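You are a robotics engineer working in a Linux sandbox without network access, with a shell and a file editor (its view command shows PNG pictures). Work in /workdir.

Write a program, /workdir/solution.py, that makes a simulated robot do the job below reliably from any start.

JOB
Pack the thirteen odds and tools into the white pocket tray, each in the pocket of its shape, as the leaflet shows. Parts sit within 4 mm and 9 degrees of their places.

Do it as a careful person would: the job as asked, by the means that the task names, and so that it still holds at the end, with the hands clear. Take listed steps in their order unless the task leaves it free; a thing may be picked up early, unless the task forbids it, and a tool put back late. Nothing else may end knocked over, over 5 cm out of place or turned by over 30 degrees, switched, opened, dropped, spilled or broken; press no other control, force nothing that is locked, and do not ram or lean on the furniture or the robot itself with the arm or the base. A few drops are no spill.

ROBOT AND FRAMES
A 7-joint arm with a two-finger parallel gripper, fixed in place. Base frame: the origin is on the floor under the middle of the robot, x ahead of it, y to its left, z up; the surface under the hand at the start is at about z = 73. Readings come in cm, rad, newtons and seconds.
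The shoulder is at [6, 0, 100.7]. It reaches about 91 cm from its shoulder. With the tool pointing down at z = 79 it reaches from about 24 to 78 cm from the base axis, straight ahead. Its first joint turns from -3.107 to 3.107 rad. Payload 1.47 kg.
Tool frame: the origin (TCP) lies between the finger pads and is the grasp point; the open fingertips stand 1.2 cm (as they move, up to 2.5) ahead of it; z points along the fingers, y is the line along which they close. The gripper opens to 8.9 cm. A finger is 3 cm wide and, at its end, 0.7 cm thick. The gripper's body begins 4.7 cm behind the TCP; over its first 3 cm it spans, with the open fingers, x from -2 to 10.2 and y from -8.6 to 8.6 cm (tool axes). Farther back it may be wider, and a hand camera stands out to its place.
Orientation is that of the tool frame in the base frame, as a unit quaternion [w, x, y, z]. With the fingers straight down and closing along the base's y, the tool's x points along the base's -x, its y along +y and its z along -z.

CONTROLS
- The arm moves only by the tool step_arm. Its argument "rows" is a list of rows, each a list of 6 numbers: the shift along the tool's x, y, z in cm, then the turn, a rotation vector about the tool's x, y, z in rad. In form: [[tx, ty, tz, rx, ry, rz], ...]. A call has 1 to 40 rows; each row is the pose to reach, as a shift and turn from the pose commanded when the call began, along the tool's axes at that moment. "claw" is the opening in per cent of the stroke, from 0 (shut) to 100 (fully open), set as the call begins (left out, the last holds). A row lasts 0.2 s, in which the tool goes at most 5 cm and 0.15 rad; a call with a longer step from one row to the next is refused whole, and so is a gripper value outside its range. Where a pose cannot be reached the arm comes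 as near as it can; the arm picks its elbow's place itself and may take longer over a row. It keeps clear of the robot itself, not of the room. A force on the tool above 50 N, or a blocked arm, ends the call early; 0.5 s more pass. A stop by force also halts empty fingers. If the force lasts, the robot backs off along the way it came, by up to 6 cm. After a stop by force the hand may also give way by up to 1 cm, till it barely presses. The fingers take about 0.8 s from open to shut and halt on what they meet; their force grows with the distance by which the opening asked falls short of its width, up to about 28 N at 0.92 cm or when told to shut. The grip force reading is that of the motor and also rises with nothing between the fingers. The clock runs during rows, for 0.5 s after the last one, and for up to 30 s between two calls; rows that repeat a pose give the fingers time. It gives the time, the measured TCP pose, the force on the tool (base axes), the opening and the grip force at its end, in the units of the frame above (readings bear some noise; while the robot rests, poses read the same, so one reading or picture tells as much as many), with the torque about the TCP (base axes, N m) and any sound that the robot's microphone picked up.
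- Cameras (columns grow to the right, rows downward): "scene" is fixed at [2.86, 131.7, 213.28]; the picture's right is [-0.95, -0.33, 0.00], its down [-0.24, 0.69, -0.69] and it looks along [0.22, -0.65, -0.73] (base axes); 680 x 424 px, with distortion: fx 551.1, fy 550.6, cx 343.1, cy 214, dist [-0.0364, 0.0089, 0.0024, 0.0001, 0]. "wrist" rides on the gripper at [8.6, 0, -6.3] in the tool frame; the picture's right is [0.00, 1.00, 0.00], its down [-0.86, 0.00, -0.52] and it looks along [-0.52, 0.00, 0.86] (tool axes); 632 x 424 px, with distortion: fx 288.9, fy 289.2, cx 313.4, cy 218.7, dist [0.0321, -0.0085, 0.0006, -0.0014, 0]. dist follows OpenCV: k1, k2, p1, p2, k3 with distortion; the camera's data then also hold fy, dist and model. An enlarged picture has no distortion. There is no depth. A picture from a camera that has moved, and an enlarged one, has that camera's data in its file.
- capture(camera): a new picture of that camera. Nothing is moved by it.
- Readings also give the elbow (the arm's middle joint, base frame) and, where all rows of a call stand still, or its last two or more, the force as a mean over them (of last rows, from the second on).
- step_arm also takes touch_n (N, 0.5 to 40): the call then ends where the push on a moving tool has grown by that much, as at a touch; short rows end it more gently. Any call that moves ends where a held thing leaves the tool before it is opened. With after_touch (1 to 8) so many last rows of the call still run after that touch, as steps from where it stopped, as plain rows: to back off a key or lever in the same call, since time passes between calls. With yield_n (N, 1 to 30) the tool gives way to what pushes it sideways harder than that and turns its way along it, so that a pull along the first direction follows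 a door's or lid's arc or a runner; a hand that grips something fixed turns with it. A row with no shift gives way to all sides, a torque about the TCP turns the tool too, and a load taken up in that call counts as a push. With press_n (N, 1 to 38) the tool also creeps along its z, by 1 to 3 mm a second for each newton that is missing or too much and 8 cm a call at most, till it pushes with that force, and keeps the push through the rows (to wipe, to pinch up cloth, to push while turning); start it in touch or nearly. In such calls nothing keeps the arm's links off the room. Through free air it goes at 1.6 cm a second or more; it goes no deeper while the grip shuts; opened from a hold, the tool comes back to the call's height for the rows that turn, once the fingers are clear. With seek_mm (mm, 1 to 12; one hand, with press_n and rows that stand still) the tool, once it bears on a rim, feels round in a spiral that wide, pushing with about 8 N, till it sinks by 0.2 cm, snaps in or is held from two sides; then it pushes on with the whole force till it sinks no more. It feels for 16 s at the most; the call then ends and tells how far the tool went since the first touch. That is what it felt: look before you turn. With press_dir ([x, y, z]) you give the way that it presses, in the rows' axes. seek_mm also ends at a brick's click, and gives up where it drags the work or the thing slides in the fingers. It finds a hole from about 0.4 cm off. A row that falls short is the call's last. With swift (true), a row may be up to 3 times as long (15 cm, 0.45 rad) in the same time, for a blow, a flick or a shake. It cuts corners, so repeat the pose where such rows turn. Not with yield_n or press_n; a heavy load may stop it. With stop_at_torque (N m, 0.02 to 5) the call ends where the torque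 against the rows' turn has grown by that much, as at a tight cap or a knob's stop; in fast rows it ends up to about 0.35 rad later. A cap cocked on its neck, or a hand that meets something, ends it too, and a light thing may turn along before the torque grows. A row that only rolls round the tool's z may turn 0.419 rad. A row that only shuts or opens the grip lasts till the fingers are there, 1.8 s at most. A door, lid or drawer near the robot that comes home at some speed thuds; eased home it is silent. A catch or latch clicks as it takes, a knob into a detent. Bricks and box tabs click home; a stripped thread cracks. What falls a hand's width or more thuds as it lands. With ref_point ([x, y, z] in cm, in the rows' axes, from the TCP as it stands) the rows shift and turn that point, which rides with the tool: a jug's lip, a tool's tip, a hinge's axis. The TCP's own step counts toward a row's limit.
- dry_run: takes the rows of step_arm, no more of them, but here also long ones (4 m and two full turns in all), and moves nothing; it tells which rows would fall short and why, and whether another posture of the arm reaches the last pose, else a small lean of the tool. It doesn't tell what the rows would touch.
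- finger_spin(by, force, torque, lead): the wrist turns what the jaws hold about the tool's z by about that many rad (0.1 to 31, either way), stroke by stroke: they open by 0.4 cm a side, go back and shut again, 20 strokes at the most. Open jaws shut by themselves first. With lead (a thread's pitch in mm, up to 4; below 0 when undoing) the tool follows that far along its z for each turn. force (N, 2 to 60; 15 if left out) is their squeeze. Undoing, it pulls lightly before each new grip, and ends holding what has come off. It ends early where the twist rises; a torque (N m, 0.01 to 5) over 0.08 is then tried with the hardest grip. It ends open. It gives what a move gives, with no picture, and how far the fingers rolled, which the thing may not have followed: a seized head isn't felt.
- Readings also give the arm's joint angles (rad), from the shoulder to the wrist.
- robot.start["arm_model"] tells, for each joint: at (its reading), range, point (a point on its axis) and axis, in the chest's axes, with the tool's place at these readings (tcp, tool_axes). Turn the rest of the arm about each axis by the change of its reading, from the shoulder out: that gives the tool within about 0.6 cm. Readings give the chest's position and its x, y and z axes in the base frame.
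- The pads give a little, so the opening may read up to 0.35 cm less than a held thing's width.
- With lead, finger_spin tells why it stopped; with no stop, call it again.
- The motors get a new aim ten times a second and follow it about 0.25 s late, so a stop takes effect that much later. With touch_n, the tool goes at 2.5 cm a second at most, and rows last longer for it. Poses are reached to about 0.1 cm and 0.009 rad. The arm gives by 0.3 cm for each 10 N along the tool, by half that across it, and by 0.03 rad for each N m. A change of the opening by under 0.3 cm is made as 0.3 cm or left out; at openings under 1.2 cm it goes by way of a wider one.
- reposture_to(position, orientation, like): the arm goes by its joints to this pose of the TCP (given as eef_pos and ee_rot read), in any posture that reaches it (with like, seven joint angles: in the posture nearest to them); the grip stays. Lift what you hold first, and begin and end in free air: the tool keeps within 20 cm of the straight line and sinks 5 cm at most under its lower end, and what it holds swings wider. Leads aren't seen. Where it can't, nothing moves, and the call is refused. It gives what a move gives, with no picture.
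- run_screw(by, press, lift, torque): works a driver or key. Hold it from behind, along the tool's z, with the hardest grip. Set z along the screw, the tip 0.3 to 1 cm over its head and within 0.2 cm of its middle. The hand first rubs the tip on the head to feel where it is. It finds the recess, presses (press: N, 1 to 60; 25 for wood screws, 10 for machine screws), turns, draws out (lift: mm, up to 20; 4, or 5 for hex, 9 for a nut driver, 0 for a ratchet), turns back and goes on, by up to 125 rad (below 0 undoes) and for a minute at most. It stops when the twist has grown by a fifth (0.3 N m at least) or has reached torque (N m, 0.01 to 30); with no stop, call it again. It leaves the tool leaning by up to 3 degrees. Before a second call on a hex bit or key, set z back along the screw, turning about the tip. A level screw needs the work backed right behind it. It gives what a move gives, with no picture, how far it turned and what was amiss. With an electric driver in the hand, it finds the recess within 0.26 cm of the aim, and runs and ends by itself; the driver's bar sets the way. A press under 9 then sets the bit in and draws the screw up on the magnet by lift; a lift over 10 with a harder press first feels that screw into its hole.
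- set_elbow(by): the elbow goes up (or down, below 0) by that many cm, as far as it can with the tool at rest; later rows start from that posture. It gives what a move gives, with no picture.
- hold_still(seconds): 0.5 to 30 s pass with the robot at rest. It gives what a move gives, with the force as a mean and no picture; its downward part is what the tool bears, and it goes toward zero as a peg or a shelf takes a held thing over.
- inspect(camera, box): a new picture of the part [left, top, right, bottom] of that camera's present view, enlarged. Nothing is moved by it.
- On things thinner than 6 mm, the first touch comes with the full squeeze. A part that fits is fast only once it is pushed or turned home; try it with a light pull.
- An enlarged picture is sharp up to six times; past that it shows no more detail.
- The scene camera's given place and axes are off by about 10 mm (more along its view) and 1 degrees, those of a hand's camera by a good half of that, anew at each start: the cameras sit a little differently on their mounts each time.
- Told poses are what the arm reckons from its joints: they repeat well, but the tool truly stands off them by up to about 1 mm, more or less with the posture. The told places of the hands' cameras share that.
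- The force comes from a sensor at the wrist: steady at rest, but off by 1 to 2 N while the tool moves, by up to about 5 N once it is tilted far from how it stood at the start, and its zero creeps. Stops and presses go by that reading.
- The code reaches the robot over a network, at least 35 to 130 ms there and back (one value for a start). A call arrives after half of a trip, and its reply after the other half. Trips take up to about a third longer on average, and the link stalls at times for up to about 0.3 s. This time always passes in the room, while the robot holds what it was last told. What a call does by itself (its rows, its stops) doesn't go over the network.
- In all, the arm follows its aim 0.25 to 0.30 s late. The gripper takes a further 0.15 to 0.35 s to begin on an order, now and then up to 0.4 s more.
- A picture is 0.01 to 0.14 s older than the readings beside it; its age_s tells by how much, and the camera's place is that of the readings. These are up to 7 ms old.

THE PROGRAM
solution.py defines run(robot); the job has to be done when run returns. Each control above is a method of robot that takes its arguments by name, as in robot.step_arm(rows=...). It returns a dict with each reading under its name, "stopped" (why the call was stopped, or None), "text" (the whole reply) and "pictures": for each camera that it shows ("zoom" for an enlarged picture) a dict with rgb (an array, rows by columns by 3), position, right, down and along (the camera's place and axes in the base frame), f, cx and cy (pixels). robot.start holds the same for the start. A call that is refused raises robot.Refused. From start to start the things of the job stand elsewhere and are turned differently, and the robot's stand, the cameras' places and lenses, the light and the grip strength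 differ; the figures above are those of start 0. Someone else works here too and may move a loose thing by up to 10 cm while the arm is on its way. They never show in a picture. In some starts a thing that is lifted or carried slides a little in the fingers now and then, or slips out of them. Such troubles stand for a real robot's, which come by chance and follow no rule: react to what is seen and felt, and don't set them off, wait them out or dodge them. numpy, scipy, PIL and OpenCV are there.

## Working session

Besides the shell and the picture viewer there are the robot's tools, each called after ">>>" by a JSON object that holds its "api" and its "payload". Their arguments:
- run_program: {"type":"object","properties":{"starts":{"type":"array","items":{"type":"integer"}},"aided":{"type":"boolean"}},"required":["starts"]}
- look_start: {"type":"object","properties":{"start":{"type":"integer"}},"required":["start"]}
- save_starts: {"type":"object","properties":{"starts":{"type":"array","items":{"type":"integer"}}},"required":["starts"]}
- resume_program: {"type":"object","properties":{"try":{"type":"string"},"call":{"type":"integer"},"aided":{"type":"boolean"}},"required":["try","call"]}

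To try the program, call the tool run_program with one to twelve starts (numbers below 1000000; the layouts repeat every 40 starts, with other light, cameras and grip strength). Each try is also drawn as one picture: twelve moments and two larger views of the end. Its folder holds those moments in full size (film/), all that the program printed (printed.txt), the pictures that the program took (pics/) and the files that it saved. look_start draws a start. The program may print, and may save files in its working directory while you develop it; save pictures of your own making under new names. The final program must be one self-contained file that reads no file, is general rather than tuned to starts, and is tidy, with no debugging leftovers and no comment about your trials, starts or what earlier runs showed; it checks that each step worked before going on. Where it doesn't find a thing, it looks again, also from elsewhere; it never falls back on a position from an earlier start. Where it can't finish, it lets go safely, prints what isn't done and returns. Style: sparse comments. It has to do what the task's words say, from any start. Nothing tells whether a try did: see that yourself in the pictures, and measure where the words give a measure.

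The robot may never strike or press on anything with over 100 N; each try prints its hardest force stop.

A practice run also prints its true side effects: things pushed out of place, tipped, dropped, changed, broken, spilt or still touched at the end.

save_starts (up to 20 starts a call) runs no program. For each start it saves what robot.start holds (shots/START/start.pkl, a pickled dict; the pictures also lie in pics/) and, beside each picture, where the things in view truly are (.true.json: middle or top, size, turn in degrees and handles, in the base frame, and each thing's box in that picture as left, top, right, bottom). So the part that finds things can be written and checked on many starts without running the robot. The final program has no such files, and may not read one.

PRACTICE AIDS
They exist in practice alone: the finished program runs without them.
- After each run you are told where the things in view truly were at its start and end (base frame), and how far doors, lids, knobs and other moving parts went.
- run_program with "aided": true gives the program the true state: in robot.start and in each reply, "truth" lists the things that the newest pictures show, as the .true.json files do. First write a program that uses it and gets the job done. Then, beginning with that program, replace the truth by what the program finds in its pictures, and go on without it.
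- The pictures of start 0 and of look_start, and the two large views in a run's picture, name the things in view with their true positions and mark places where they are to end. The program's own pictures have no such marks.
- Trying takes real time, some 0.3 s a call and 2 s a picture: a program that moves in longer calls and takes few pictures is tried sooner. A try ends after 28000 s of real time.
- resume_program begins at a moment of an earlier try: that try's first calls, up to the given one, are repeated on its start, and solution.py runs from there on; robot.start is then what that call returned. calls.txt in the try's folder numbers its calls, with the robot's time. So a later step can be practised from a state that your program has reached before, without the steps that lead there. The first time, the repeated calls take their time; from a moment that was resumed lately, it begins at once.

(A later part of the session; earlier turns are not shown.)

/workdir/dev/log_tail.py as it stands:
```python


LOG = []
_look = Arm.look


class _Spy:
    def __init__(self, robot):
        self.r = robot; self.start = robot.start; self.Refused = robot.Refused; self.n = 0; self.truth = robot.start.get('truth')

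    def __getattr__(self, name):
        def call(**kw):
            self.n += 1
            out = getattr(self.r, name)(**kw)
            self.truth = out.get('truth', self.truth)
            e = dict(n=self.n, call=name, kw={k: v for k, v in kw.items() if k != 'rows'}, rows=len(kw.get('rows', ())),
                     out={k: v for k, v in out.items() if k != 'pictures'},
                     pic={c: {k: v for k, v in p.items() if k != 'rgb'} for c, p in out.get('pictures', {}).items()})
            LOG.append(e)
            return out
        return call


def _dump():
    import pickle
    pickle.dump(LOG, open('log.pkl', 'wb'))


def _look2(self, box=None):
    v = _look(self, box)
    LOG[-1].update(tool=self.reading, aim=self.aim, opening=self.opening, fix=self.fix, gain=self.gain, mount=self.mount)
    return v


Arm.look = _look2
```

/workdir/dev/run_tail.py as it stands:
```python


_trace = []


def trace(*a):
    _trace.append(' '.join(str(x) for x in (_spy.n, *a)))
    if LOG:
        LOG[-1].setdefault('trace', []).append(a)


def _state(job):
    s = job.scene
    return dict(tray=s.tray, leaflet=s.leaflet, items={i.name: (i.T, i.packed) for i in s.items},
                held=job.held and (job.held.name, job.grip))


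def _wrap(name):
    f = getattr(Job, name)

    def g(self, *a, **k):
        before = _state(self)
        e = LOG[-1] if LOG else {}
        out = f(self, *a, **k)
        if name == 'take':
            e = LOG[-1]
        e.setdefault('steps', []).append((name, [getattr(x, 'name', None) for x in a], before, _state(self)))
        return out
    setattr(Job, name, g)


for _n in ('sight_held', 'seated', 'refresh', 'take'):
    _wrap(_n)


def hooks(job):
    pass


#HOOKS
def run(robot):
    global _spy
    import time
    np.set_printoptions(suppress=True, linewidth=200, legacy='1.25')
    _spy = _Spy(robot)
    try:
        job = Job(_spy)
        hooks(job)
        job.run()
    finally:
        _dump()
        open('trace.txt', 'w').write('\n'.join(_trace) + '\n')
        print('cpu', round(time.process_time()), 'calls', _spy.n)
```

```bash
cd /workdir && grep -E 'FLIP| ends | move |sight (buzzer|first)|lowered' runs/063_start358/trace.txt | cut -c1-170
```

```text
29 move buzzer False 4.9 (0, 0) [-0.82 54.17 75.8  -0.7  -0.76 -0.76] [ 0.58 44.46 76.24 -0.54  0.02  1.53]
32 sight buzzer (0.87, 0.98, 1.0, array([-0.03,  0.05, -0.07]))
34 sight buzzer (0.85, 0.98, 1.0, array([-0.05, -0.05, -0.11]))
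48 lowered 0.1 False to seat -0.1 [-0.02  0.01]
52 move buzzer False 7.6 (0, 0) [ 0.5  44.44 76.12  0.54  0.02 -1.53] [ 0.3  50.75 75.76  0.99 -0.27  1.3 ]
55 sight buzzer (0.07, 0.53, 1.0, array([-0.03,  0.17, -0.09]))
99 move buzzer False 5.9 (0, 0) [ 0.59 44.55 76.04 -0.78  0.04 -1.62] [ 0.52 45.43 76.    0.69  0.43 -1.02]
102 sight buzzer (0.58, 0.73, 1.0, array([-0.03,  0.06, -0.04]))
104 sight buzzer (0.51, 0.64, 1.0, array([ 0.  , -0.05, -0.06]))
116 lowered -0.03 False to seat 1.15 [-0.02  0.03]
120 move buzzer True 2.8 (0, 0) [ 0.54 44.79 77.69 -0.    0.   -1.03] [-0.09 43.86 77.77 -0.   -0.   -0.41]
123 sight buzzer (0.8, 0.81, 1.0, array([-0.49, -0.16, -1.18]))
124 ends [(0.85, 0.49), (-0.85, 0.56)] []
125 move buzzer True 2.7 (0, 0) [ 0.54 44.25 76.54 -0.    0.   -1.07] [-0.09 43.86 77.77  0.    0.   -0.41]
127 sight buzzer (0.81, 0.84, 1.0, array([ 0.02,  0.04, -0.04]))
129 sight buzzer (0.81, 0.82, 1.0, array([-0.04, -0.  ,  0.04]))
141 lowered 0.05 False to seat -0.05 [ 0.02 -0.03]
149 move first capacitor False 5.2 (0, 0) [ 0.31 43.54 76.23  0.17  0.51 -0.31] [ 0.34 47.65 75.77  1.02  0.03  1.6 ]
152 sight first capacitor (0.69, 0.87, 1.0, array([-0.09,  0.07, -0.13]))
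154 sight first capacitor (0.73, 0.92, 1.0, array([0.02, 0.01, 0.07]))
166 lowered -0.01 False to seat -0.1 [0.02 0.  ]
170 move first capacitor False 5.7 (0, 0) [ 0.38 47.67 76.17 -0.54  0.01  1.55] [ 0.32 47.91 75.9   0.99 -0.3   1.27]
173 sight first capacitor (0.1, 0.24, 1.0, array([-1.63,  3.5 ,  3.04]))
181 move first capacitor False 5.9 (0, 0) [ 0.33 47.45 75.86  1.03  0.03  1.6 ] [ 0.39 48.86 76.32  0.19  0.5  -0.37]
184 sight first capacitor (0.8, 0.89, 1.0, array([-0.05,  0.03, -0.09]))
186 sight first capacitor (0.8, 0.9, 1.0, array([-0.02,  0.01, -0.07]))
198 lowered 0.07 False to seat -0.1 [ 0.03 -0.01]
202 move first capacitor True 2.0 (0, 0) [ 0.4  47.19 77.29 -0.    0.   -0.39] [-0.14 50.45 77.92  0.   -0.01  0.16]
205 sight first capacitor (0.95, 0.96, 1.0, array([ 0.2 ,  0.02, -0.03]))
206 ends [(0.85, 0.42), (-0.85, 0.04)] []
207 move first capacitor True 2.0 (0, 0) [ 0.4  47.34 77.16  0.   -0.   -0.44] [-0.14 50.49 77.84 -0.   -0.   -1.14]
209 sight first capacitor (0.94, 0.95, 1.0, array([ 0.01,  0.01, -0.01]))
211 sight first capacitor (0.95, 0.97, 1.0, array([-0.05,  0.02, -0.01]))
223 lowered 0.03 False to seat -0.08 [0.04 0.04]
```

```bash
cd /workdir && sed -n 1,200p dev/data.py | cut -c1-190; cat runs/062_start358/pics/$(ls runs/062_start358/pics | grep json | sed -n 100p) | tr -d ' \n' | cut -c1-600; echo; sed -n '/^class View/,/def project/p' src/c_vision.py; sed -n '/^def judge/,/^def [a-z]/p' src/c_zfind.py
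```

```text
import sys,pickle,glob,json; sys.path.insert(0,'/workdir/dev')
from lib import *
np.set_printoptions(suppress=True,linewidth=200,precision=3)
NAMES={'green screwdriver':SCREWDRIVER,'short red brush':BRUSH,'blue marker':MARKER,'porcelain fuse holder':FUSE_HOLDER,'orange timer':TIMER,'round black buzzer':BUZZER,'white phone charger'
NAME={v:k.split()[-1] for k,v in NAMES.items()}
def tpose(t): return pose([*t['centre'][:2],t['foot_top_z'][0]],[0,0,np.radians(t['yaw'])])
def layout(s):
    out={}
    for f in glob.glob(f'/workdir/shots/{s%40}/pics/*.true.json'):
        for t in json.load(open(f))['things']: out[(t['name'],round(t['centre'][0]),round(t['centre'][1]))]=t
    return list(out.values())
S8=(0,1,2,6,7,8,16,23,30,33,36,39)
def views008(s):
    fix=pickle.load(open('/workdir/dev/fix008.pkl','rb'))[s]
    out=[]
    V=pickle.load(open(f'/workdir/runs/008_start{s}/views.pkl','rb'))[:8]
    for v in V:
        w=View(v,fix)
        for h in finger_hulls(v['open']): w.cover(w.blind,apply(v['tool'],h))
        out.append(w)
    tr={}
    for v in V:
        for t in v['truth']: tr[(t['name'],round(t['centre'][0]),round(t['centre'][1]))]=t
    return out,list(tr.values())
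def zooms0():
    he=pickle.load(open('/workdir/dev/he0.pkl','rb'))
    return [(View(v,pose(he[:3],he[3:6])),v['truth']) for v in pickle.load(open('/workdir/dev/views0.pkl','rb')) if v['name'] in NAMES]
def draw(im,w,P,T,col=(255,0,255),k=1):
    uv=w.project(apply(T,P.outline(apply(inv(T),w.eye),w.f*k,300)[0]))
    for p in uv: cv2.circle(im,tuple((((p+.5)*k-.5)*16).astype(int)),10,col,-1,cv2.LINE_AA,4)
S9=(0,1,2,5,6,7,15,16,19,21,29,32)
def log(run):
    L=pickle.load(open(f'/workdir/runs/{run}/log.pkl','rb'))
    fs=sorted([f for f in glob.glob(f'/workdir/runs/{run}/pics/*.png') if '/000_' not in f],key=lambda f:int(f.split('/')[-1].split('_')[0]))
    for e,f in zip([e for e in L if e['pic']],fs): e['file']=f
    return L
def picture(run,e):
    c,p=list(e['pic'].items())[0]
    return dict(p,rgb=cv2.imread(e['file'])[:,:,::-1])
def view_of(run,e,fix=None):
    a=Arm.__new__(Arm);a.mount=e['mount'];a.fix=e['fix'] if fix is None else fix;a.gain=e.get('gain',np.ones(3))
    a.reading=e['tool'];a.opening=e['opening']
    return a.view(picture(run,e))
def load(run,fix=None):
    L=log(run);tr={}
    for e in L:
        for t in e['out'].get('truth') or (): tr[(t['name'],round(t['centre'][0]),round(t['centre'][1]))]=t
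    return [view_of(run,e,fix) for e in L if 'tool' in e],list(tr.values())
ITEM={s[0]:s[1] for s in STEPS}
def sheet(ims,cols=3,size=(420,420),out='/tmp/a.png'):
    ims=[cv2.resize(i,size,interpolation=cv2.INTER_CUBIC) if i.shape[1::-1]!=size else i for i in ims]
    while len(ims)%cols: ims.append(np.zeros_like(ims[0]))
    cv2.imwrite(out,np.vstack([np.hstack(ims[i:i+cols]) for i in range(0,len(ims),cols)])[:,:,::-1])
def crop(w,P,Ts,size=420,label='',margin=1.35):
    uv=w.project(apply(Ts[0],P.points)); c=(uv.min(0)+uv.max(0))/2; h=max(20,(uv.max(0)-uv.min(0)).max()/2*margin); k=size/2/h
    M=np.array([[k,0,size/2-k*c[0]],[0,k,size/2-k*c[1]]])
    im=cv2.warpAffine(w.rgb,M,(size,size),flags=cv2.INTER_CUBIC)
    for T,col in zip(Ts,((255,0,255),(0,255,255),(0,255,0))):
        if col is None: continue
        uv=w.project(apply(T,P.outline(apply(inv(T),w.eye),w.f*k/3,300)[0])); uv=uv[w.sees(uv)]
        for p in uv: cv2.circle(im,tuple(((p*k+M[:,2])*16).astype(int)),14,col,-1,cv2.LINE_AA,4)
    cv2.putText(im,str(label),(4,16),0,0.55,(255,255,0),1,cv2.LINE_AA)
    return im
def matches(w,P,T,reach=0.06,size=500,around=None,things=(),label=''):
    """crop with model outline (magenta) and found edges (green trusted)"""
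    uv=w.project(apply(T,P.points if around is None else around)); c=(uv.min(0)+uv.max(0))/2; h=(uv.max(0)-uv.min(0)).max()/2*1.12; k=size/2/h
    M=np.array([[k,0,size/2-k*c[0]],[0,k,size/2-k*c[1]]]); im=cv2.warpAffine(w.rgb,M,(size,size),flags=cv2.INTER_CUBIC)
    m=match_outline(w,P,T,max(1.6,reach*w.f/np.linalg.norm(T[:3,3]-w.eye)),things)
    if m:
        for p,q,t in zip(w.project(apply(T,m[0])),m[2],m[3]):
            cv2.circle(im,tuple(((p*k+M[:,2])*16).astype(int)),10,(255,0,255),-1,cv2.LINE_AA,4)
            if t>0.3: cv2.circle(im,tuple(((q*k+M[:,2])*16).astype(int)),10,(0,255,255),-1,cv2.LINE_AA,4)
    cv2.putText(im,str(label),(4,16),0,0.55,(255,255,0),1,cv2.LINE_AA)
    return im
def scene_at(L,n):
    st=[s for e in L if e['n']<=n for s in e.get('steps',())][-1][3]
    sc=Scene(); sc.tray=st['tray']; sc.leaflet=st['leaflet']
    for it in sc.items: it.T,it.packed=st['items'][it.name]; it.last=it.T
    return sc
def job_at(L,n):
    j=Job.__new__(Job); j.scene=scene_at(L,n); j.held=None; return j
def at(L,n): return [e for e in L if e['n']==n][0]
def against(sc,view,rims=True,tray=True):
    import copy
    view=copy.copy(view);view.odds_cache={}
    if tray: view.known=1-masked(view,[(TRAY_BULK,sc.tray)])|masked(view,sc.things())
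    view.blind=view.blind.copy()
    if rims:
        for ring in TRAY.rings:
            pts=np.linspace(ring,np.roll(ring,-1,0),6,axis=1).reshape(-1,2)
            cv2.polylines(view.blind,[(16*view.project(apply(sc.tray,np.c_[pts,np.full(len(pts),TRAY_TOP)]))).astype(np.int32)],True,1,3,shift=4)
    return view
{"position":[53.68,11.44,106.28],"right":[0.2321,-0.9726,-0.0036],"down":[-0.9352,-0.2242,0.2739],"along":[-0.2672,-0.0602,-0.9618],"f":288.9,"cx":313.4,"cy":218.7,"fy":289.2,"dist":[0.0321,-0.0085,0.0006,-0.0014,0],"model":"radial","age_s":0.032}

class View:
    """One picture and its camera. fix is the camera's true pose in the frame that the robot reports."""

    def __init__(self, picture, fix=None, gain=1.0):
        self.rgb = np.ascontiguousarray(picture["rgb"][..., :3])
        self.balance(gain)
        self.size = np.array(self.rgb.shape[1::-1])
        self.f = float(picture["f"])
        self.focal = np.array([self.f, picture.get("fy", self.f)])
        self.centre = np.array([picture["cx"], picture["cy"]])
        self.dist = np.array(picture.get("dist", np.zeros(5)), float)
        self.told = frame(picture["right"], picture["down"], picture["along"], picture["position"])
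        self.pose = self.told if fix is None else self.told @ fix
        self.blind = np.zeros(self.rgb.shape[:2], np.uint8)
        self.known = np.zeros_like(self.blind)
        self.odds_cache = {}

    def balance(self, gain):
        """Scales the colour channels; one that is at its limit stays the brightest."""
        rgb = self.rgb * np.float32(gain)
        self.smooth = cv2.GaussianBlur(np.where(self.rgb > 252, rgb.max(2, keepdims=True), rgb), (0, 0), 0.7)

    @property
    def eye(self):
        return self.pose[:3, 3]

    def project(self, points):
def judge(view, part, fit, mask, floor=0.0):
    """Rates a fit by its outline and its colours above the level floor, from 0 to 1."""
    votes, seen, facing, colour = colour_votes(view, part, fit.T, np.zeros((1, 2)), mask, floor)
    weight = facing * seen[0]
    agree = np.clip(votes[0] / 2 + 0.75, 0, 1)
    each = [(agree @ (weight * (colour == c)) + 1) / (weight[colour == c].sum() + 2) for c in set(colour)]
    fit.visible = weight.sum() / max(facing.sum(), 1)
    fit.rating = fit.support * np.sqrt(agree @ weight / max(weight.sum(), 1) * min(each, default=0))
    fit.rating *= 1 if fit.T[2, 2] > 0.7 else 0.9
    return fit


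def settle(part, T):
```

```bash
cd /workdir && ls && wc -l src/*.py && cat build.sh && cp dev/sol_062.py solution.py && grep -c trace solution.py
```

```text
build.sh
dev
pics
runs
shots
solution.py
src
start0
   180 src/a_geom.py
    51 src/b_colours.py
    54 src/b_models.py
   117 src/b_parts.py
   200 src/c_vision.py
   119 src/c_wtable.py
   227 src/c_zfind.py
   181 src/d_arm.py
   414 src/e_plan.py
   722 src/f_job.py
  2265 total
#!/bin/sh
cd /workdir && cat src/*.py > dev/lib.py
[ "$1" = sol ] && python dev/strip.py
[ "$1" = dev ] && cat dev/lib.py dev/log_tail.py dev/run_tail.py > solution.py
exit 0
0
```

```bash
cd /workdir && cat src/f_job.py
```

```text
# ---------------------------------------------------------------- the job

TABLE_GUESS = 73.0
SEEN = 0.36
PATIENCE = 2400
CARRY_HEIGHTS = (4.2, 6, 8.5, 11, 15)
SURVEY = ((0, 41, 0), (0.35, 38, -0.4), (0.9, 42, -0.3), (0.5, 55, 0.15),
          (0, 57, 0.24), (-0.5, 55, 0.15), (-0.9, 42, -0.3), (-0.35, 38, -0.4))
SLIDES = ((0, 0), (0.5, 0), (1.1, 0), (0.4, 0.25), (0.4, -0.25), (0.4, 0.6), (0.4, -0.6))
NUDGES = np.array([(0, 0), (0, 0), (-0.14, 0), (0.14, 0), (0, 0.12), (0, -0.12)])
# Dark parts look smaller than they are, so the one side that shows between the fingers seems too far off.
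DARK_PARTS, DARK_SHIFT = (BRUSH, BUZZER, BOTTLE, BATTERY, CAPACITOR), 0.12


def trace(*a):
    pass


class Job:
    def __init__(self, robot):
        self.robot, self.arm, self.scene = robot, Arm(robot), Scene()
        self.held = self.grip = None
        self.sway = self.hunts = 0

    # ------------------------------------------------ getting about

    def load_points(self, opening):
        points = hand_points(round(opening, 1))
        if self.held is None:
            return points
        return np.vstack([points, apply(self.grip, self.held.part.surface[0][::2])])

    def above(self, tool, opening, level):
        """The tool raised till all that it bears is above this level."""
        return shifted(tool, UP * max(0, level - apply(tool, self.load_points(opening))[:, 2].min()))

    def route(self, goal, opening):
        """Polar corners from here to the goal: up, across at a height that clears everything, and down."""
        scene, points = self.scene, self.load_points(max(opening, self.arm.opening))
        ends = self.arm.polar(), to_polar(goal)
        lowest = [apply(from_polar(end), points)[:, 2].min() - scene.table for end in ends]
        keep_low = self.held and all(item.T is not None for item in scene.items)
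        best = None
        for height in CARRY_HEIGHTS[0 if keep_low else 2:]:
            a, b = (end + np.eye(6)[2] * max(0, height - low) for end, low in zip(ends, lowest))
            for radius in (99, 56, 44):
                corners = [a] + [np.r_[end[0], radius, end[2:]] for end in (a, b) if end[1] > radius] + [b]
                poses = [T for p, q in zip(corners, corners[1:]) for T in between(p, q, 1.5, 0.12)]
                gap = min(min(scene.clearance(apply(T, points), self.held), 4 * strain(T)[0]) for T in poses)
                if any(scene.cluttered(apply(T, points)) for T in poses):
                    gap = min(gap, 0)
                if best is None or gap > best[0] + 0.2:
                    best = gap, [a] + corners + [b, ends[1]]
                if gap > 1.3:
                    return best[1]
        return best[1]

    def travel(self, goal, opening=None):
        arm = self.arm
        if np.linalg.norm(goal[:2, 3] - arm.aim[:2, 3]) < 1.2 and angle_between(goal, arm.aim) < 0.1:
            guard = {"touch_n": 6} if self.held and goal[2, 3] < arm.aim[2, 3] else {}
            return arm.line(goal, opening=opening, **guard)
        wary = self.held and self.held.part is BOTTLE
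        for again in (False, True):
            if again and not self.unwind():
                break
            poses = arm.path(self.route(goal, opening or arm.opening), 2 if wary else 3.5)
            if arm.can_follow(poses):
                return self.follow_warily(poses) if wary else arm.follow(poses, opening)
        return False

    def follow_warily(self, poses):
        """Goes in short stretches, since no call ends by itself if the bottle slides down and hangs by its cap."""
        arm, least = self.arm, self.arm.opening - 0.4
        for i in range(0, len(poses), 2):
            if not arm.follow(poses[i:i + 2], settle=2 * (i + 2 >= len(poses))) or arm.opening < least:
                return False
        return True

    def unwind(self):
        """Takes the arm up into free air and there into its plain posture."""
        arm = self.arm
        polar = arm.polar()
        high = np.array([polar[0], 40, self.scene.table + 35, 0, 0, 0])
        arm.rise(4)
        arm.follow(arm.path(self.route(from_polar(high + np.eye(6)[5] * np.clip(polar[5], -2, 2)), arm.opening)))
        return arm.tool[2, 3] > self.scene.table + 20 and arm.reposture(high)

    def straighten(self):
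        joints = self.arm.joints
        if abs(joints[2]) > 1.5 or abs(joints[4]) > 1.3 or joints[5] < 0:
            self.unwind()
        self.arm.raise_elbow()

    def station(self, bearing, radius, lean, height=32):
        return from_polar([bearing, radius, self.scene.table + height, 0, -CAMERA_PITCH - lean, 0])

    def station_over(self, T, height, aside=0, back=0):
        bearing, radius = to_polar(T)[:2]
        near = np.clip(radius, 34 + back, 60)
        return self.station(bearing + aside / near, near - back, max(-0.55, (radius - near) / 45 - 0.28), height)

    def look(self, box=None):
        view = self.arm.look(box)
        self.mark_known(view)
        return view

    def mark_known(self, view):
        view.known[:] = 0
        if self.scene.leaflet is not None:
            view.cover(view.known, apply(self.scene.leaflet, LEAFLET.points))
        view.cover(view.known, apply(self.scene.tray, TRAY_BULK.points))
        view.odds_cache.clear()

    def zoom(self, view, points):
        uv = view.project(points)
        half = np.clip(np.abs(uv - uv.mean(0)).max(0) + 15, view.size / 11, view.size / 2)
        middle = np.clip(uv.mean(0), half, view.size - half)
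        return self.look([*(middle - half), *(middle + half)])

    def look_twice(self, view):
        """This view and one from beside it, so that heights can be told."""
        arm, scene = self.arm, self.scene
        level = self.above(arm.aim, arm.opening, scene.table + 8.5)
        goals = [shifted(level, 8 * side * unit(arm.aim[:3, 1] * (1, 1, 0))) for side in (1, -1)]
        goal = min(goals, key=lambda T: scene.room_cost(T, arm.opening) + posture_cost(T)
                   + 0.01 * np.linalg.norm((T - scene.tray)[:2, 3]))
        poses = straight(arm.aim, level, 2) + straight(level, goal, 2)
        if scene.room_cost(goal, arm.opening) < np.inf and arm.can_follow(poses) and arm.follow(poses):
            return [view, self.look()]
        return [view]

    # ------------------------------------------------ the first look round

    def survey(self):
        arm, scene = self.arm, self.scene
        start = [View(picture) for picture in self.robot.start["pictures"].values()]
        scene.tray = upright(best_tray(find_tray(view, TABLE_GUESS) for view in start).T, TABLE_GUESS)
        high = arm.polar()
        high[1:3] = min(high[1], 45), max(high[2], scene.table + 31)
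        arm.follow(arm.path([high]), STROKE, settle=0)
        self.straighten()
        views = self.look_round(to_polar(scene.tray)[0])
        fit = best_tray(find_tray(view, scene.table) for view in views[::4])
        if fit.support < 0.5:
            views += self.look_round(-to_polar(scene.tray)[0])
            fit = best_tray(find_tray(view, scene.table) for view in views)
        if fit.support < 0.5:
            return False
        scene.tray = upright(fit.T, scene.table)
        close = self.calibrate(views)
        if not close:
            return False
        for view in views + close:
            view.pose = view.told @ arm.fix
        arm.gain = white_balance(views + close, scene.tray)
        trace('gain', arm.gain.round(3))
        for view in views + close:
            view.balance(arm.gain)
            self.mark_known(view)
        scene.leaflet = find_leaflet(views, scene.tray)
        for view in views + close:
            self.mark_known(view)
        parts = dict.fromkeys(item.part for item in scene.items)
        self.assign([lead for part in parts for view in views for lead in self.scan(view, part)], scene.items)
        for view in close:
            self.refresh([view])
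        rating, _, T = max((lead for view in views for lead in self.scan(view, AERIAL)),
                           key=lambda lead: lead[0], default=(0, None, None))
        scene.aerial = T if rating > SEEN - 0.04 else None
        trace('aerial', round(rating, 2), T is not None and T[:3, 3].round(1))
        for item in scene.items:
            if item.T is None:
                self.hunt(item, fallen=False)
        scene.map_table(views)
        return True

    def look_round(self, bearing):
        views = []
        for turn, radius, lean in SURVEY:
            self.arm.follow(self.arm.path([to_polar(self.station(bearing + turn, radius, lean))]))
            if not views:
                self.arm.raise_elbow()
            views.append(self.arm.look())
        return views

    def calibrate(self, views):
        """Learns how the camera really sits on the hand from four views of the tray; returns them if it did."""
        arm, scene = self.arm, self.scene
        for tolerance in (0.25, 0.25, 0.35, 0.5):
            bearing, radius = to_polar(scene.tray)[:2]
            close = []
            for twist, height, lean in ((-2.2, 14, 0), (-1.1, 18, 0.3), (1.1, 18, 0.3), (2.2, 14, 0)):
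                T = from_polar([bearing, radius - 2, scene.table + height, 0, 0, twist]) @ pose(turn=(0, lean, 0))
                arm.follow(arm.path([to_polar(T)]))
                close.append(arm.look())
            fits = [(view, tray_near(view, scene.tray)) for view in views + close]
            sightings = [(view, fit.T) for view, fit in fits if fit.support > 0.6 and fit.seen > 180]
            if sum(view in close for view, _ in sightings) >= 3:
                arm.fix, scene.tray, left = calibrate(sightings, scene.tray)
                arm.mount = frame(*np.mean([inv(view.reading) @ view.told for view in close], 0)[:3].T)
                trace('calibrated', arm.fix[:3, 3].round(2), scene.tray[:3, 3].round(2), left.round(2))
                if np.sort(left)[-2] < tolerance:
                    return close
            arm.follow(arm.path([to_polar(self.station(bearing, radius - 6, 0))]))
            views = [arm.look()]
            scene.tray = upright(find_tray(views[0], scene.table).T, scene.table)

    def scan(self, view, part, fallen=False):
        """Looks for the part all over the picture; gives leads as (rating, part, pose)."""
        scene, tumbles = self.scene, UPRIGHT + part.tumbles() * fallen
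        centre = view.on_level([view.centre], scene.table)[0]
        things = scene.things() + [(TRAY_BULK, scene.tray)]
        fits = search(view, part, scene.table, centre, 42, things, tumbles)
        if fallen:
            fits += search_propped(view, part, scene.table, centre, 42, things)
            fits += [fit for fit in search_tray(view, part, scene.tray, scene.things())
                     if scene.over_tray(apply(fit.T, part.middle), 3)]
        return [(fit.rating * min(1, fit.visible + 0.2), part, fit.T) for fit in fits]

    def assign(self, leads, items, least=SEEN):
        """Gives the best leads to those of the items that are lost."""
        scene = self.scene
        for rating, part, T in sorted(leads, key=lambda lead: -lead[0]):
            middle = apply(T, part.middle)
            item = next((item for item in items if item.part is part and item.T is None), None)
            if (item and np.linalg.norm(middle - scene.tray[:3, 3]) < 62 and vacant(middle, scene.things())
                    and rating > least + 0.25 * item.times_misled(T)):
                item.put(T, rating > 0.6)
                trace('found', item.name, round(rating, 2), middle.round(1), T[2, :3].round(1))

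    # ------------------------------------------------ keeping track

    def sight_tray(self, views):
        """Brings the tray's pose up to date. None if too little of it shows, False if it isn't where it was."""
        scene = self.scene
        fit = fit_pose(views, TRAY, scene.tray, (0.5, 0.5, 0.08, 0.004, 0.004, 0.05), 0.35, scene.things())
        if fit.seen < 60:
            return None
        if fit.support < 0.5:
            trace('tray lost', round(fit.support, 2), fit.seen)
            return False
        scene.move_tray(upright(fit.T, scene.table))
        return fit

    def regain_tray(self):
        scene = self.scene
        for aside, back in ((0, 0), (12, 6), (-12, 6)):
            self.travel(self.station_over(scene.tray, 24, aside, back))
            view = self.arm.look()
            if self.held:
                view.cover(view.blind, apply(view.tool @ self.grip, self.held.part.points))
            fit = find_tray(view, scene.table, scene.load())
            trace('tray again', round(fit.support, 2), fit.seen, (fit.T - scene.tray)[:3, 3].round(1))
            if fit.support > 0.5:
                scene.move_tray(upright(fit.T, scene.table))
                return True
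        return False

    def sight(self, views, item, thorough):
        """The best fit of the item where it should be, or else near there; None if it can't be seen from here."""
        scene, part, view = self.scene, item.part, views[0]
        things = scene.things(item) + [(TRAY_BULK, scene.tray)]
        mask = masked(view, things, apply(item.T, part.middle))
        if judge(view, part, Fit(item.T), mask).visible < 0.5:
            return None
        plain = [view.without(TRAY.rims(scene.tray)) for view in views] if scene.near_tray(item) else views
        fit = (fit_in_depth(plain, part, item.T, things) if len(views) > 1
               else fit_pose(plain, part, item.T, LYING, 0.4, things))
        fit.rating = max(judge(view, part, fit, mask).rating, 0.8 * fit.support * item.sure)
        if fit.rating > SEEN + 0.1:
            return fit
        fits = search(view, part, scene.table, item.T[:3, 3], 15, things, UPRIGHT + part.tumbles() * thorough)
        if len(views) > 1:
            leads = search_propped(view, part, scene.table, item.T[:3, 3], 15, things)
            leads += search_tray(view, part, scene.tray, scene.things(item)) if scene.near_tray(item) else []
            leads.sort(key=lambda lead: -lead.rating)
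            fits += [judge(view, part, fit_in_depth(plain, part, lead.T, things), mask) for lead in leads[:2]]
        return max([fit] + fits, key=lambda fit: fit.rating)

    def refresh(self, views, first=None):
        """Checks the tray and the loose parts near the hand; the first counts as lost if it isn't there."""
        scene = self.scene
        if self.sight_tray(views) is False:
            self.regain_tray()
            return False
        for item in sorted(scene.items, key=lambda item: item is not first):
            if item.T is None or item.packed or item is self.held:
                continue
            if item is not first and np.linalg.norm((item.T - views[0].tool)[:2, 3]) > 24:
                continue
            fit = self.sight(views if item is first else views[:1], item, item is first)
            trace('sight', item.name, fit and (round(fit.rating, 2), round(fit.support, 2), round(fit.visible, 2), (fit.T - item.T)[:3, 3].round(2))) if item is first or fit and (fit.rating < SEEN + 0.1 or np.linalg.norm((fit.T - item.T)[:3, 3]) > 1) else 0
< truncated lines 296-429 >
...or tool, way in self.scene.drags(item, arm.aim, tipping)[:6]:
            if self.travel(shifted(tool, 2 * UP), 0):
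                trace('drag', item.name, way.round(1))
                if arm.line(shifted(tool, -0.8 * UP), step=0.3, touch_n=3):
                    item.lose()  # the fingertips met nothing
                else:
                    down = (-arm.aim[2, :3]).tolist()
                    arm.line(shifted(arm.aim, way), step=0.25, press_n=4, press_dir=down, touch_n=15)
                arm.rise(7)
                item.T, item.roll = None, 0
                return True
        return False

    def take(self, item, move):
        """Goes down and grips; True if the fingers then hold the part."""
        arm = self.arm
        pick = move.pick(item.T)
        arm.line(shifted(pick, UP * (arm.aim - pick)[2, 3]), settle=0)
        down = arm.line(pick, step=0.4, touch_n=5)
        if not down and (arm.tool - pick)[2, 3] < 0.5:
            down = arm.rise(0.15)
        trace('down', down, (arm.tool - pick)[:3, 3].round(2))
        if down:
            arm.grip()
            arm.slipped_at = None
            trace('gripped', arm.opening, move.width)
            least = min(move.width, np.ptp(item.part.body, axis=1) @ np.abs(move.hand[:3, 1]))
            if least - 0.55 < arm.opening < move.width + 0.4:
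                move.width = min(move.width, arm.opening + 0.2)
                self.sight_grip(self.look(), item, move)
                return True
            arm.release(move.opening)
        self.back_off(item)
        return False

    def sight_grip(self, view, item, move):
        """Notes how the part sits in the fingers, which have centred it and turned it into line."""
        part, pads = item.part, pad_frame(view.tool, move.width)
        T = view.tool @ inv(move.hand)
        off = apply(move.swung(item.T), part.middle) - apply(T, part.middle)
        T = shifted(T, off - pads[:3, 1] * (off @ pads[:3, 1]))
        turn, lean = np.abs(move.skew)
        spread = (0.08 + 0.3 * turn + lean, 0.03, 0.04 + lean, 0.004, 0.005 + 0.2 * lean, 0.005)
        fit = fit_pose([view], part, T, spread, 0.2 + 0.3 * turn + lean, base=pads)
        trace('in hand', round(fit.support, 2), fit.seen, (fit.T - T)[:3, 3].round(2), turn_of(fit.T @ inv(T)).round(3))
        self.held, self.grip = item, inv(view.tool) @ (fit.T if fit.support > 0.4 else T)
        self.sway = np.linalg.norm(view.tool[:2, 2])

    def back_off(self, item):
        level = max(apply(item.T, item.part.points)[:, 2].max() + 1.5, self.scene.table + 8.5)
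        self.arm.line(self.above(self.arm.aim, self.arm.opening, level), step=1.2)

    # ------------------------------------------------ setting it down

    def holds(self, move):
        return self.arm.opening > move.width - 0.4 and self.arm.slipped_at is None

    def dangles(self, move):
        """Whether the part has slid down so far that the fingers now have it by a narrower place."""
        arm = self.arm
        if self.holds(move) or arm.slipped_at is not None:
            return False
        arm.grip()
        return arm.opening > 0.5 and arm.slipped_at is None

    def sight_held(self, view):
        """Checks whether the part has sunk in the fingers, or swung round the pads."""
        part, T, pads = self.held.part, view.tool @ self.grip, pad_frame(view.tool, self.arm.opening)
        aside = 0.03 + 0.3 * (self.sway + np.linalg.norm(view.tool[:2, 2]))
        best = fit_pose([view], part, T, (0.03, 0.02, 0.02, 0.003, 0.005, 0.003), 0.1).support
        trace('held', round(best, 2))
        for drop, pitch in SLIDES:
            if best > (0.42 if pitch else 0.75):
                break
            guess = pads @ pose((0, 0, -drop), (0, pitch, 0)) @ inv(pads) @ T
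            spread = (aside + 0.2, 0.015, 0.4, 0.003, 0.12, 0.003) if pitch else (aside, 0.015, 0.4, 0.003, 0.015, 0.003)
            fit = fit_pose([view], part, guess, spread, 0.3, base=pads)
            sunk = (apply(T, part.middle) - apply(fit.T, part.middle))[2]
            if fit.support > best + 0.25 or fit.support > best + 0.1 and sunk > 0.12 and not pitch:
                best, self.grip = fit.support, inv(view.tool) @ fit.T
                trace('  slid', round(best, 2), (apply(inv(pads) @ fit.T, part.middle) - apply(inv(pads) @ T, part.middle)).round(2), turn_of(inv(pads) @ fit.T @ inv(T) @ pads).round(3))
        self.held.T = self.held.last = view.tool @ self.grip

    def deliver(self, item, move):
        """Carries the part over its target, lines it up by sight and lowers it; True if it went down all the way."""
        arm, scene = self.arm, self.scene
        floor = scene.table + TRAY_TOP if move.home else apply(move.target, item.part.points)[:, 2].min()
        nudges = list(NUDGES - (DARK_SHIFT * (item.part in DARK_PARTS), 0))
        gap = 2.0 if all(other.T is not None for other in scene.items) else 6.0
        goal, unseen = scene.target(move) @ inv(self.grip), 0
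        for _ in range(14):
            arrived = self.travel(self.above(goal, move.width, floor + gap))
            if not self.holds(move) or not nudges or arm.stopped:
                return False
            view = self.look()
            self.sight_held(view)
            tray = self.sight_tray([view])
            if move.home and not tray:
                unseen += 1
                if not self.regain_tray() or unseen > 2:
                    return False
                goal, gap = scene.target(move) @ inv(self.grip), 2.0
                continue
            target = tray.T @ move.target if move.home else move.target
            goal = target @ inv(self.grip)
            raised = scene.headroom(goal, move.width, move.home, 0 if item.part is MARKER else 0.1)
            if arm.opening < move.width - 0.12:
                raised = max(raised, 0.1)  # fingers on a round part's shoulder would wedge it against the floor
            if posture_cost(goal) + scene.place_cost(item, goal, move, 0.2) == np.inf:
                trace('no room', round(raised, 2))
                return False
            miss = np.linalg.norm(apply(target - item.T, item.part.points)[:, :2], axis=1).max()
            trace('line up', round(miss, 2), round(tray.support, 2) if tray else tray)
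            if not arrived or miss > 0.3 or gap > 1:
                gap = 0.5 if miss < 1.5 else 2.0
                continue
            end = shifted(goal, np.r_[(goal[:2, :2] @ nudges.pop(0)), raised])
            arm.line(self.above(end, move.width, floor + 0.4), settle=1)
            free = arm.push
            arm.line(end, step=0.14, touch_n=4)
            short = (arm.tool - end)[2, 3]
            trace('lowered', round(short, 2), bool(arm.stopped), 'to seat', round(raised, 2), (arm.tool - end)[:2, 3].round(2))
            item.T = item.last = arm.tool @ self.grip
            entered = item.part.depth - raised - short
            if not move.home or entered > (0.2 if short < 0.35 else 0.45 * item.part.depth):
                if move.home and raised > -0.1 and arm.push > free + 0.9:
                    trace('ease', round(arm.push - free, 1))
                    arm.rise(0.03 * (arm.push - free + 1))  # fingertips that bear on the tray drag it as they open
                return self.holds(move)
        return False

    def put_back(self, item, move, origin):
        """Returns a part that can't be delivered to where it lay: by sight, or failing that by touch."""
        arm = self.arm
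        if self.holds(move) and self.deliver(item, Move(move.hand, move.width, move.skew, origin)):
            return
        if not (self.holds(move) or self.dangles(move)):
            return
        below = shifted(arm.aim, np.r_[(origin @ move.hand - arm.aim)[:2, 3], -99])
        goal, T = self.above(below, move.width, self.scene.table), arm.aim @ self.grip
        tips = apply(arm.aim, (0, 0, tip_depth(arm.opening)))
        sag = 0 if self.holds(move) else max(0, (apply(T, item.part.points) - tips)[:, 2].max())
        trace('put back', item.name, round(sag, 1), arm.opening)
        self.grip = inv(arm.aim) @ shifted(T, -sag * UP)
        self.travel(shifted(goal, (4 + sag) * UP))
        arm.line(shifted(arm.aim, UP * (goal - arm.aim)[2, 3]), step=0.3, touch_n=3)
        item.T = item.last = arm.tool @ self.grip

    def accept(self, item, view):
        """Counts the part as packed if it lies in its pocket, the right way round."""
        scene = self.scene
        if scene.is_home(item):
            self.look_closely(item, view)
        item.packed = scene.is_home(item) and item.ends_read and (item.marks_read or not item.part.marks)
        if item.packed:
            item.T = item.last = scene.seat(item)
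        return item.packed

    def seated(self, views, item):
        """Whether the pictures show the part home in its pocket; if not, notes where it is."""
        scene, part = self.scene, item.part
        seat, things = scene.seat(item), scene.things(item) + [(TRAY_BULK, scene.tray)]

        def rated(prior, spread, reach):
            fit = fit_pose(views, part, prior, spread, reach, things)
            middle, floor = apply(fit.T, part.middle), scene.table + TRAY_TOP
            best = max(judge(view, part, fit, masked(view, things, middle), floor).rating for view in views)
            return best, settle(part, fit.T)

        rating, T = rated(seat, SEATED, 0.25)
        trace('seated', item.name, round(rating, 2), (T - seat)[:3, 3].round(2))
        for lift in (0, 0.5, 1) if rating < 0.5 else ():
            other = rated(shifted(seat, lift * part.depth * UP), ASKEW, 0.5)
            if other[0] > max(rating + 0.1, 0.48):
                rating, T = other
                trace('  askew', round(rating, 2), (T - seat)[:3, 3].round(2), turn_of(inv(seat) @ T).round(2))
        item.T = item.last = T
        if rating > 0.4:
            return self.accept(item, views[-1])
        item.T, item.packed = None, False
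        return False

    def check(self, item):
        views = self.look_twice(self.look())
        if self.sight_tray(views) is False and self.regain_tray():
            views = self.look_twice(self.look())
        return self.seated(views, item)

    def leave_edge(self, item):
        """Takes a part that stood by the table's edge inward before it goes up, so that it can't fall to the floor."""
        arm, scene = self.arm, self.scene
        if scene.propped(item) or any(other.T is None for other in scene.items):
            return
        low = shifted(arm.aim, 1.2 * UP)
        way = scene.way_inward(item, low, self.load_points(arm.opening))
        if way is not None:
            trace('inward', item.name, way.round(1))
            poses = straight(arm.aim, low, 1.2) + [low] + straight(low, shifted(low, way), 2)
            if arm.can_follow(poses):
                arm.follow(poses, settle=0)

    def carry(self, item, move):
        """Takes the part to its target, lets go, and sees what became of it."""
        arm, origin = self.arm, move.swung(item.T)
        self.leave_edge(item)
        if self.holds(move):
            arm.line(self.above(arm.aim, arm.opening, self.scene.table + CARRY_HEIGHTS[0]), settle=1)
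        delivered = self.holds(move) and self.deliver(item, move)
        if not delivered:
            if self.holds(move):
                item.failed_picks.append(origin @ move.hand)
            self.put_back(item, move, origin)
        slipped = not self.holds(move)
        self.held = None
        item.set_aside |= delivered and not move.home
        if slipped:
            trace('slipped', item.name)
            item.T = item.last = (arm.tool if arm.slipped_at is None else arm.slipped_at) @ self.grip
        if slipped or origin[2, 2] < 0.9:
            item.doubt()
        item.marks_read &= item.part.kind != "drum"  # a round part may have turned between the pads
        item.blank_faces = [(item.T @ inv(origin))[:3, :3] @ normal for normal in item.blank_faces]
        arm.release(move.width + 1.0)
        self.back_off(item)
        if move.home and (delivered or np.linalg.norm((item.T - self.scene.target(move))[:2, 3]) < 2):
            self.check(item)
        elif slipped:
            item.T = None

    def pack(self, item):
        vain_hunts = 0
        for _ in range(14):
            if item.packed or vain_hunts == 2 or self.arm.clock > PATIENCE:
                return
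            self.straighten()
            if item.T is None and not self.hunt(item):
                vain_hunts += 1
            elif move := self.close_in(item):
                if self.take(item, move):
                    self.carry(item, move)
                else:
                    item.failed_picks.append(move.pick(item.T))

    def inspect(self):
        """Looks over the packed tray once more."""
        self.straighten()
        for _ in range(2):
            views = []
            for aside in (-6, 6):
                self.travel(self.station_over(self.scene.tray, 18, aside), STROKE)
                views.append(self.look())
            if self.sight_tray(views) or not self.regain_tray():
                break
        for item in self.scene.items:
            if item.packed:
                self.seated(views, item)

    def let_go(self):
        """Sets down whatever the fingers hold, straight below them, and lifts the hand clear."""
        arm, item = self.arm, self.held
        if item:
            goal = self.above(shifted(arm.aim, -99 * UP), arm.opening, self.scene.table)
            arm.line(goal, step=0.3, touch_n=3)
            arm.release(arm.opening + 1.2)
            item.T, item.last, self.held = None, arm.tool @ self.grip, None
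        arm.line(self.above(arm.aim, arm.opening, self.scene.table + 12), step=1.2)

    def attempt(self, step, *items):
        """Runs a step; if it breaks off, says why and leaves the hand empty and clear."""
        try:
            return step(*items)
        except (self.robot.Refused, ArithmeticError, LookupError, TypeError, ValueError) as error:
            trace('BROKE', __import__('traceback').format_exc())
            print(f"Broke off: {step.__name__}", *(item.name for item in items), f"({error})")
            if self.scene.tray is not None:
                self.let_go()

    def run(self):
        items = self.scene.items
        if not (self.attempt(self.survey) or self.attempt(self.survey)):
            print("Not done: the tray can't be made out, so nothing is packed.")
            return
        for _ in range(3):
            for item in items:
                self.attempt(self.pack, item)
            self.attempt(self.inspect)
            if all(item.packed for item in items) or self.arm.clock > PATIENCE:
                break
        if left := [item.name for item in items if not item.packed]:
            print("Not done:", ", ".join(left))


def run(robot):
    Job(robot).run()
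```

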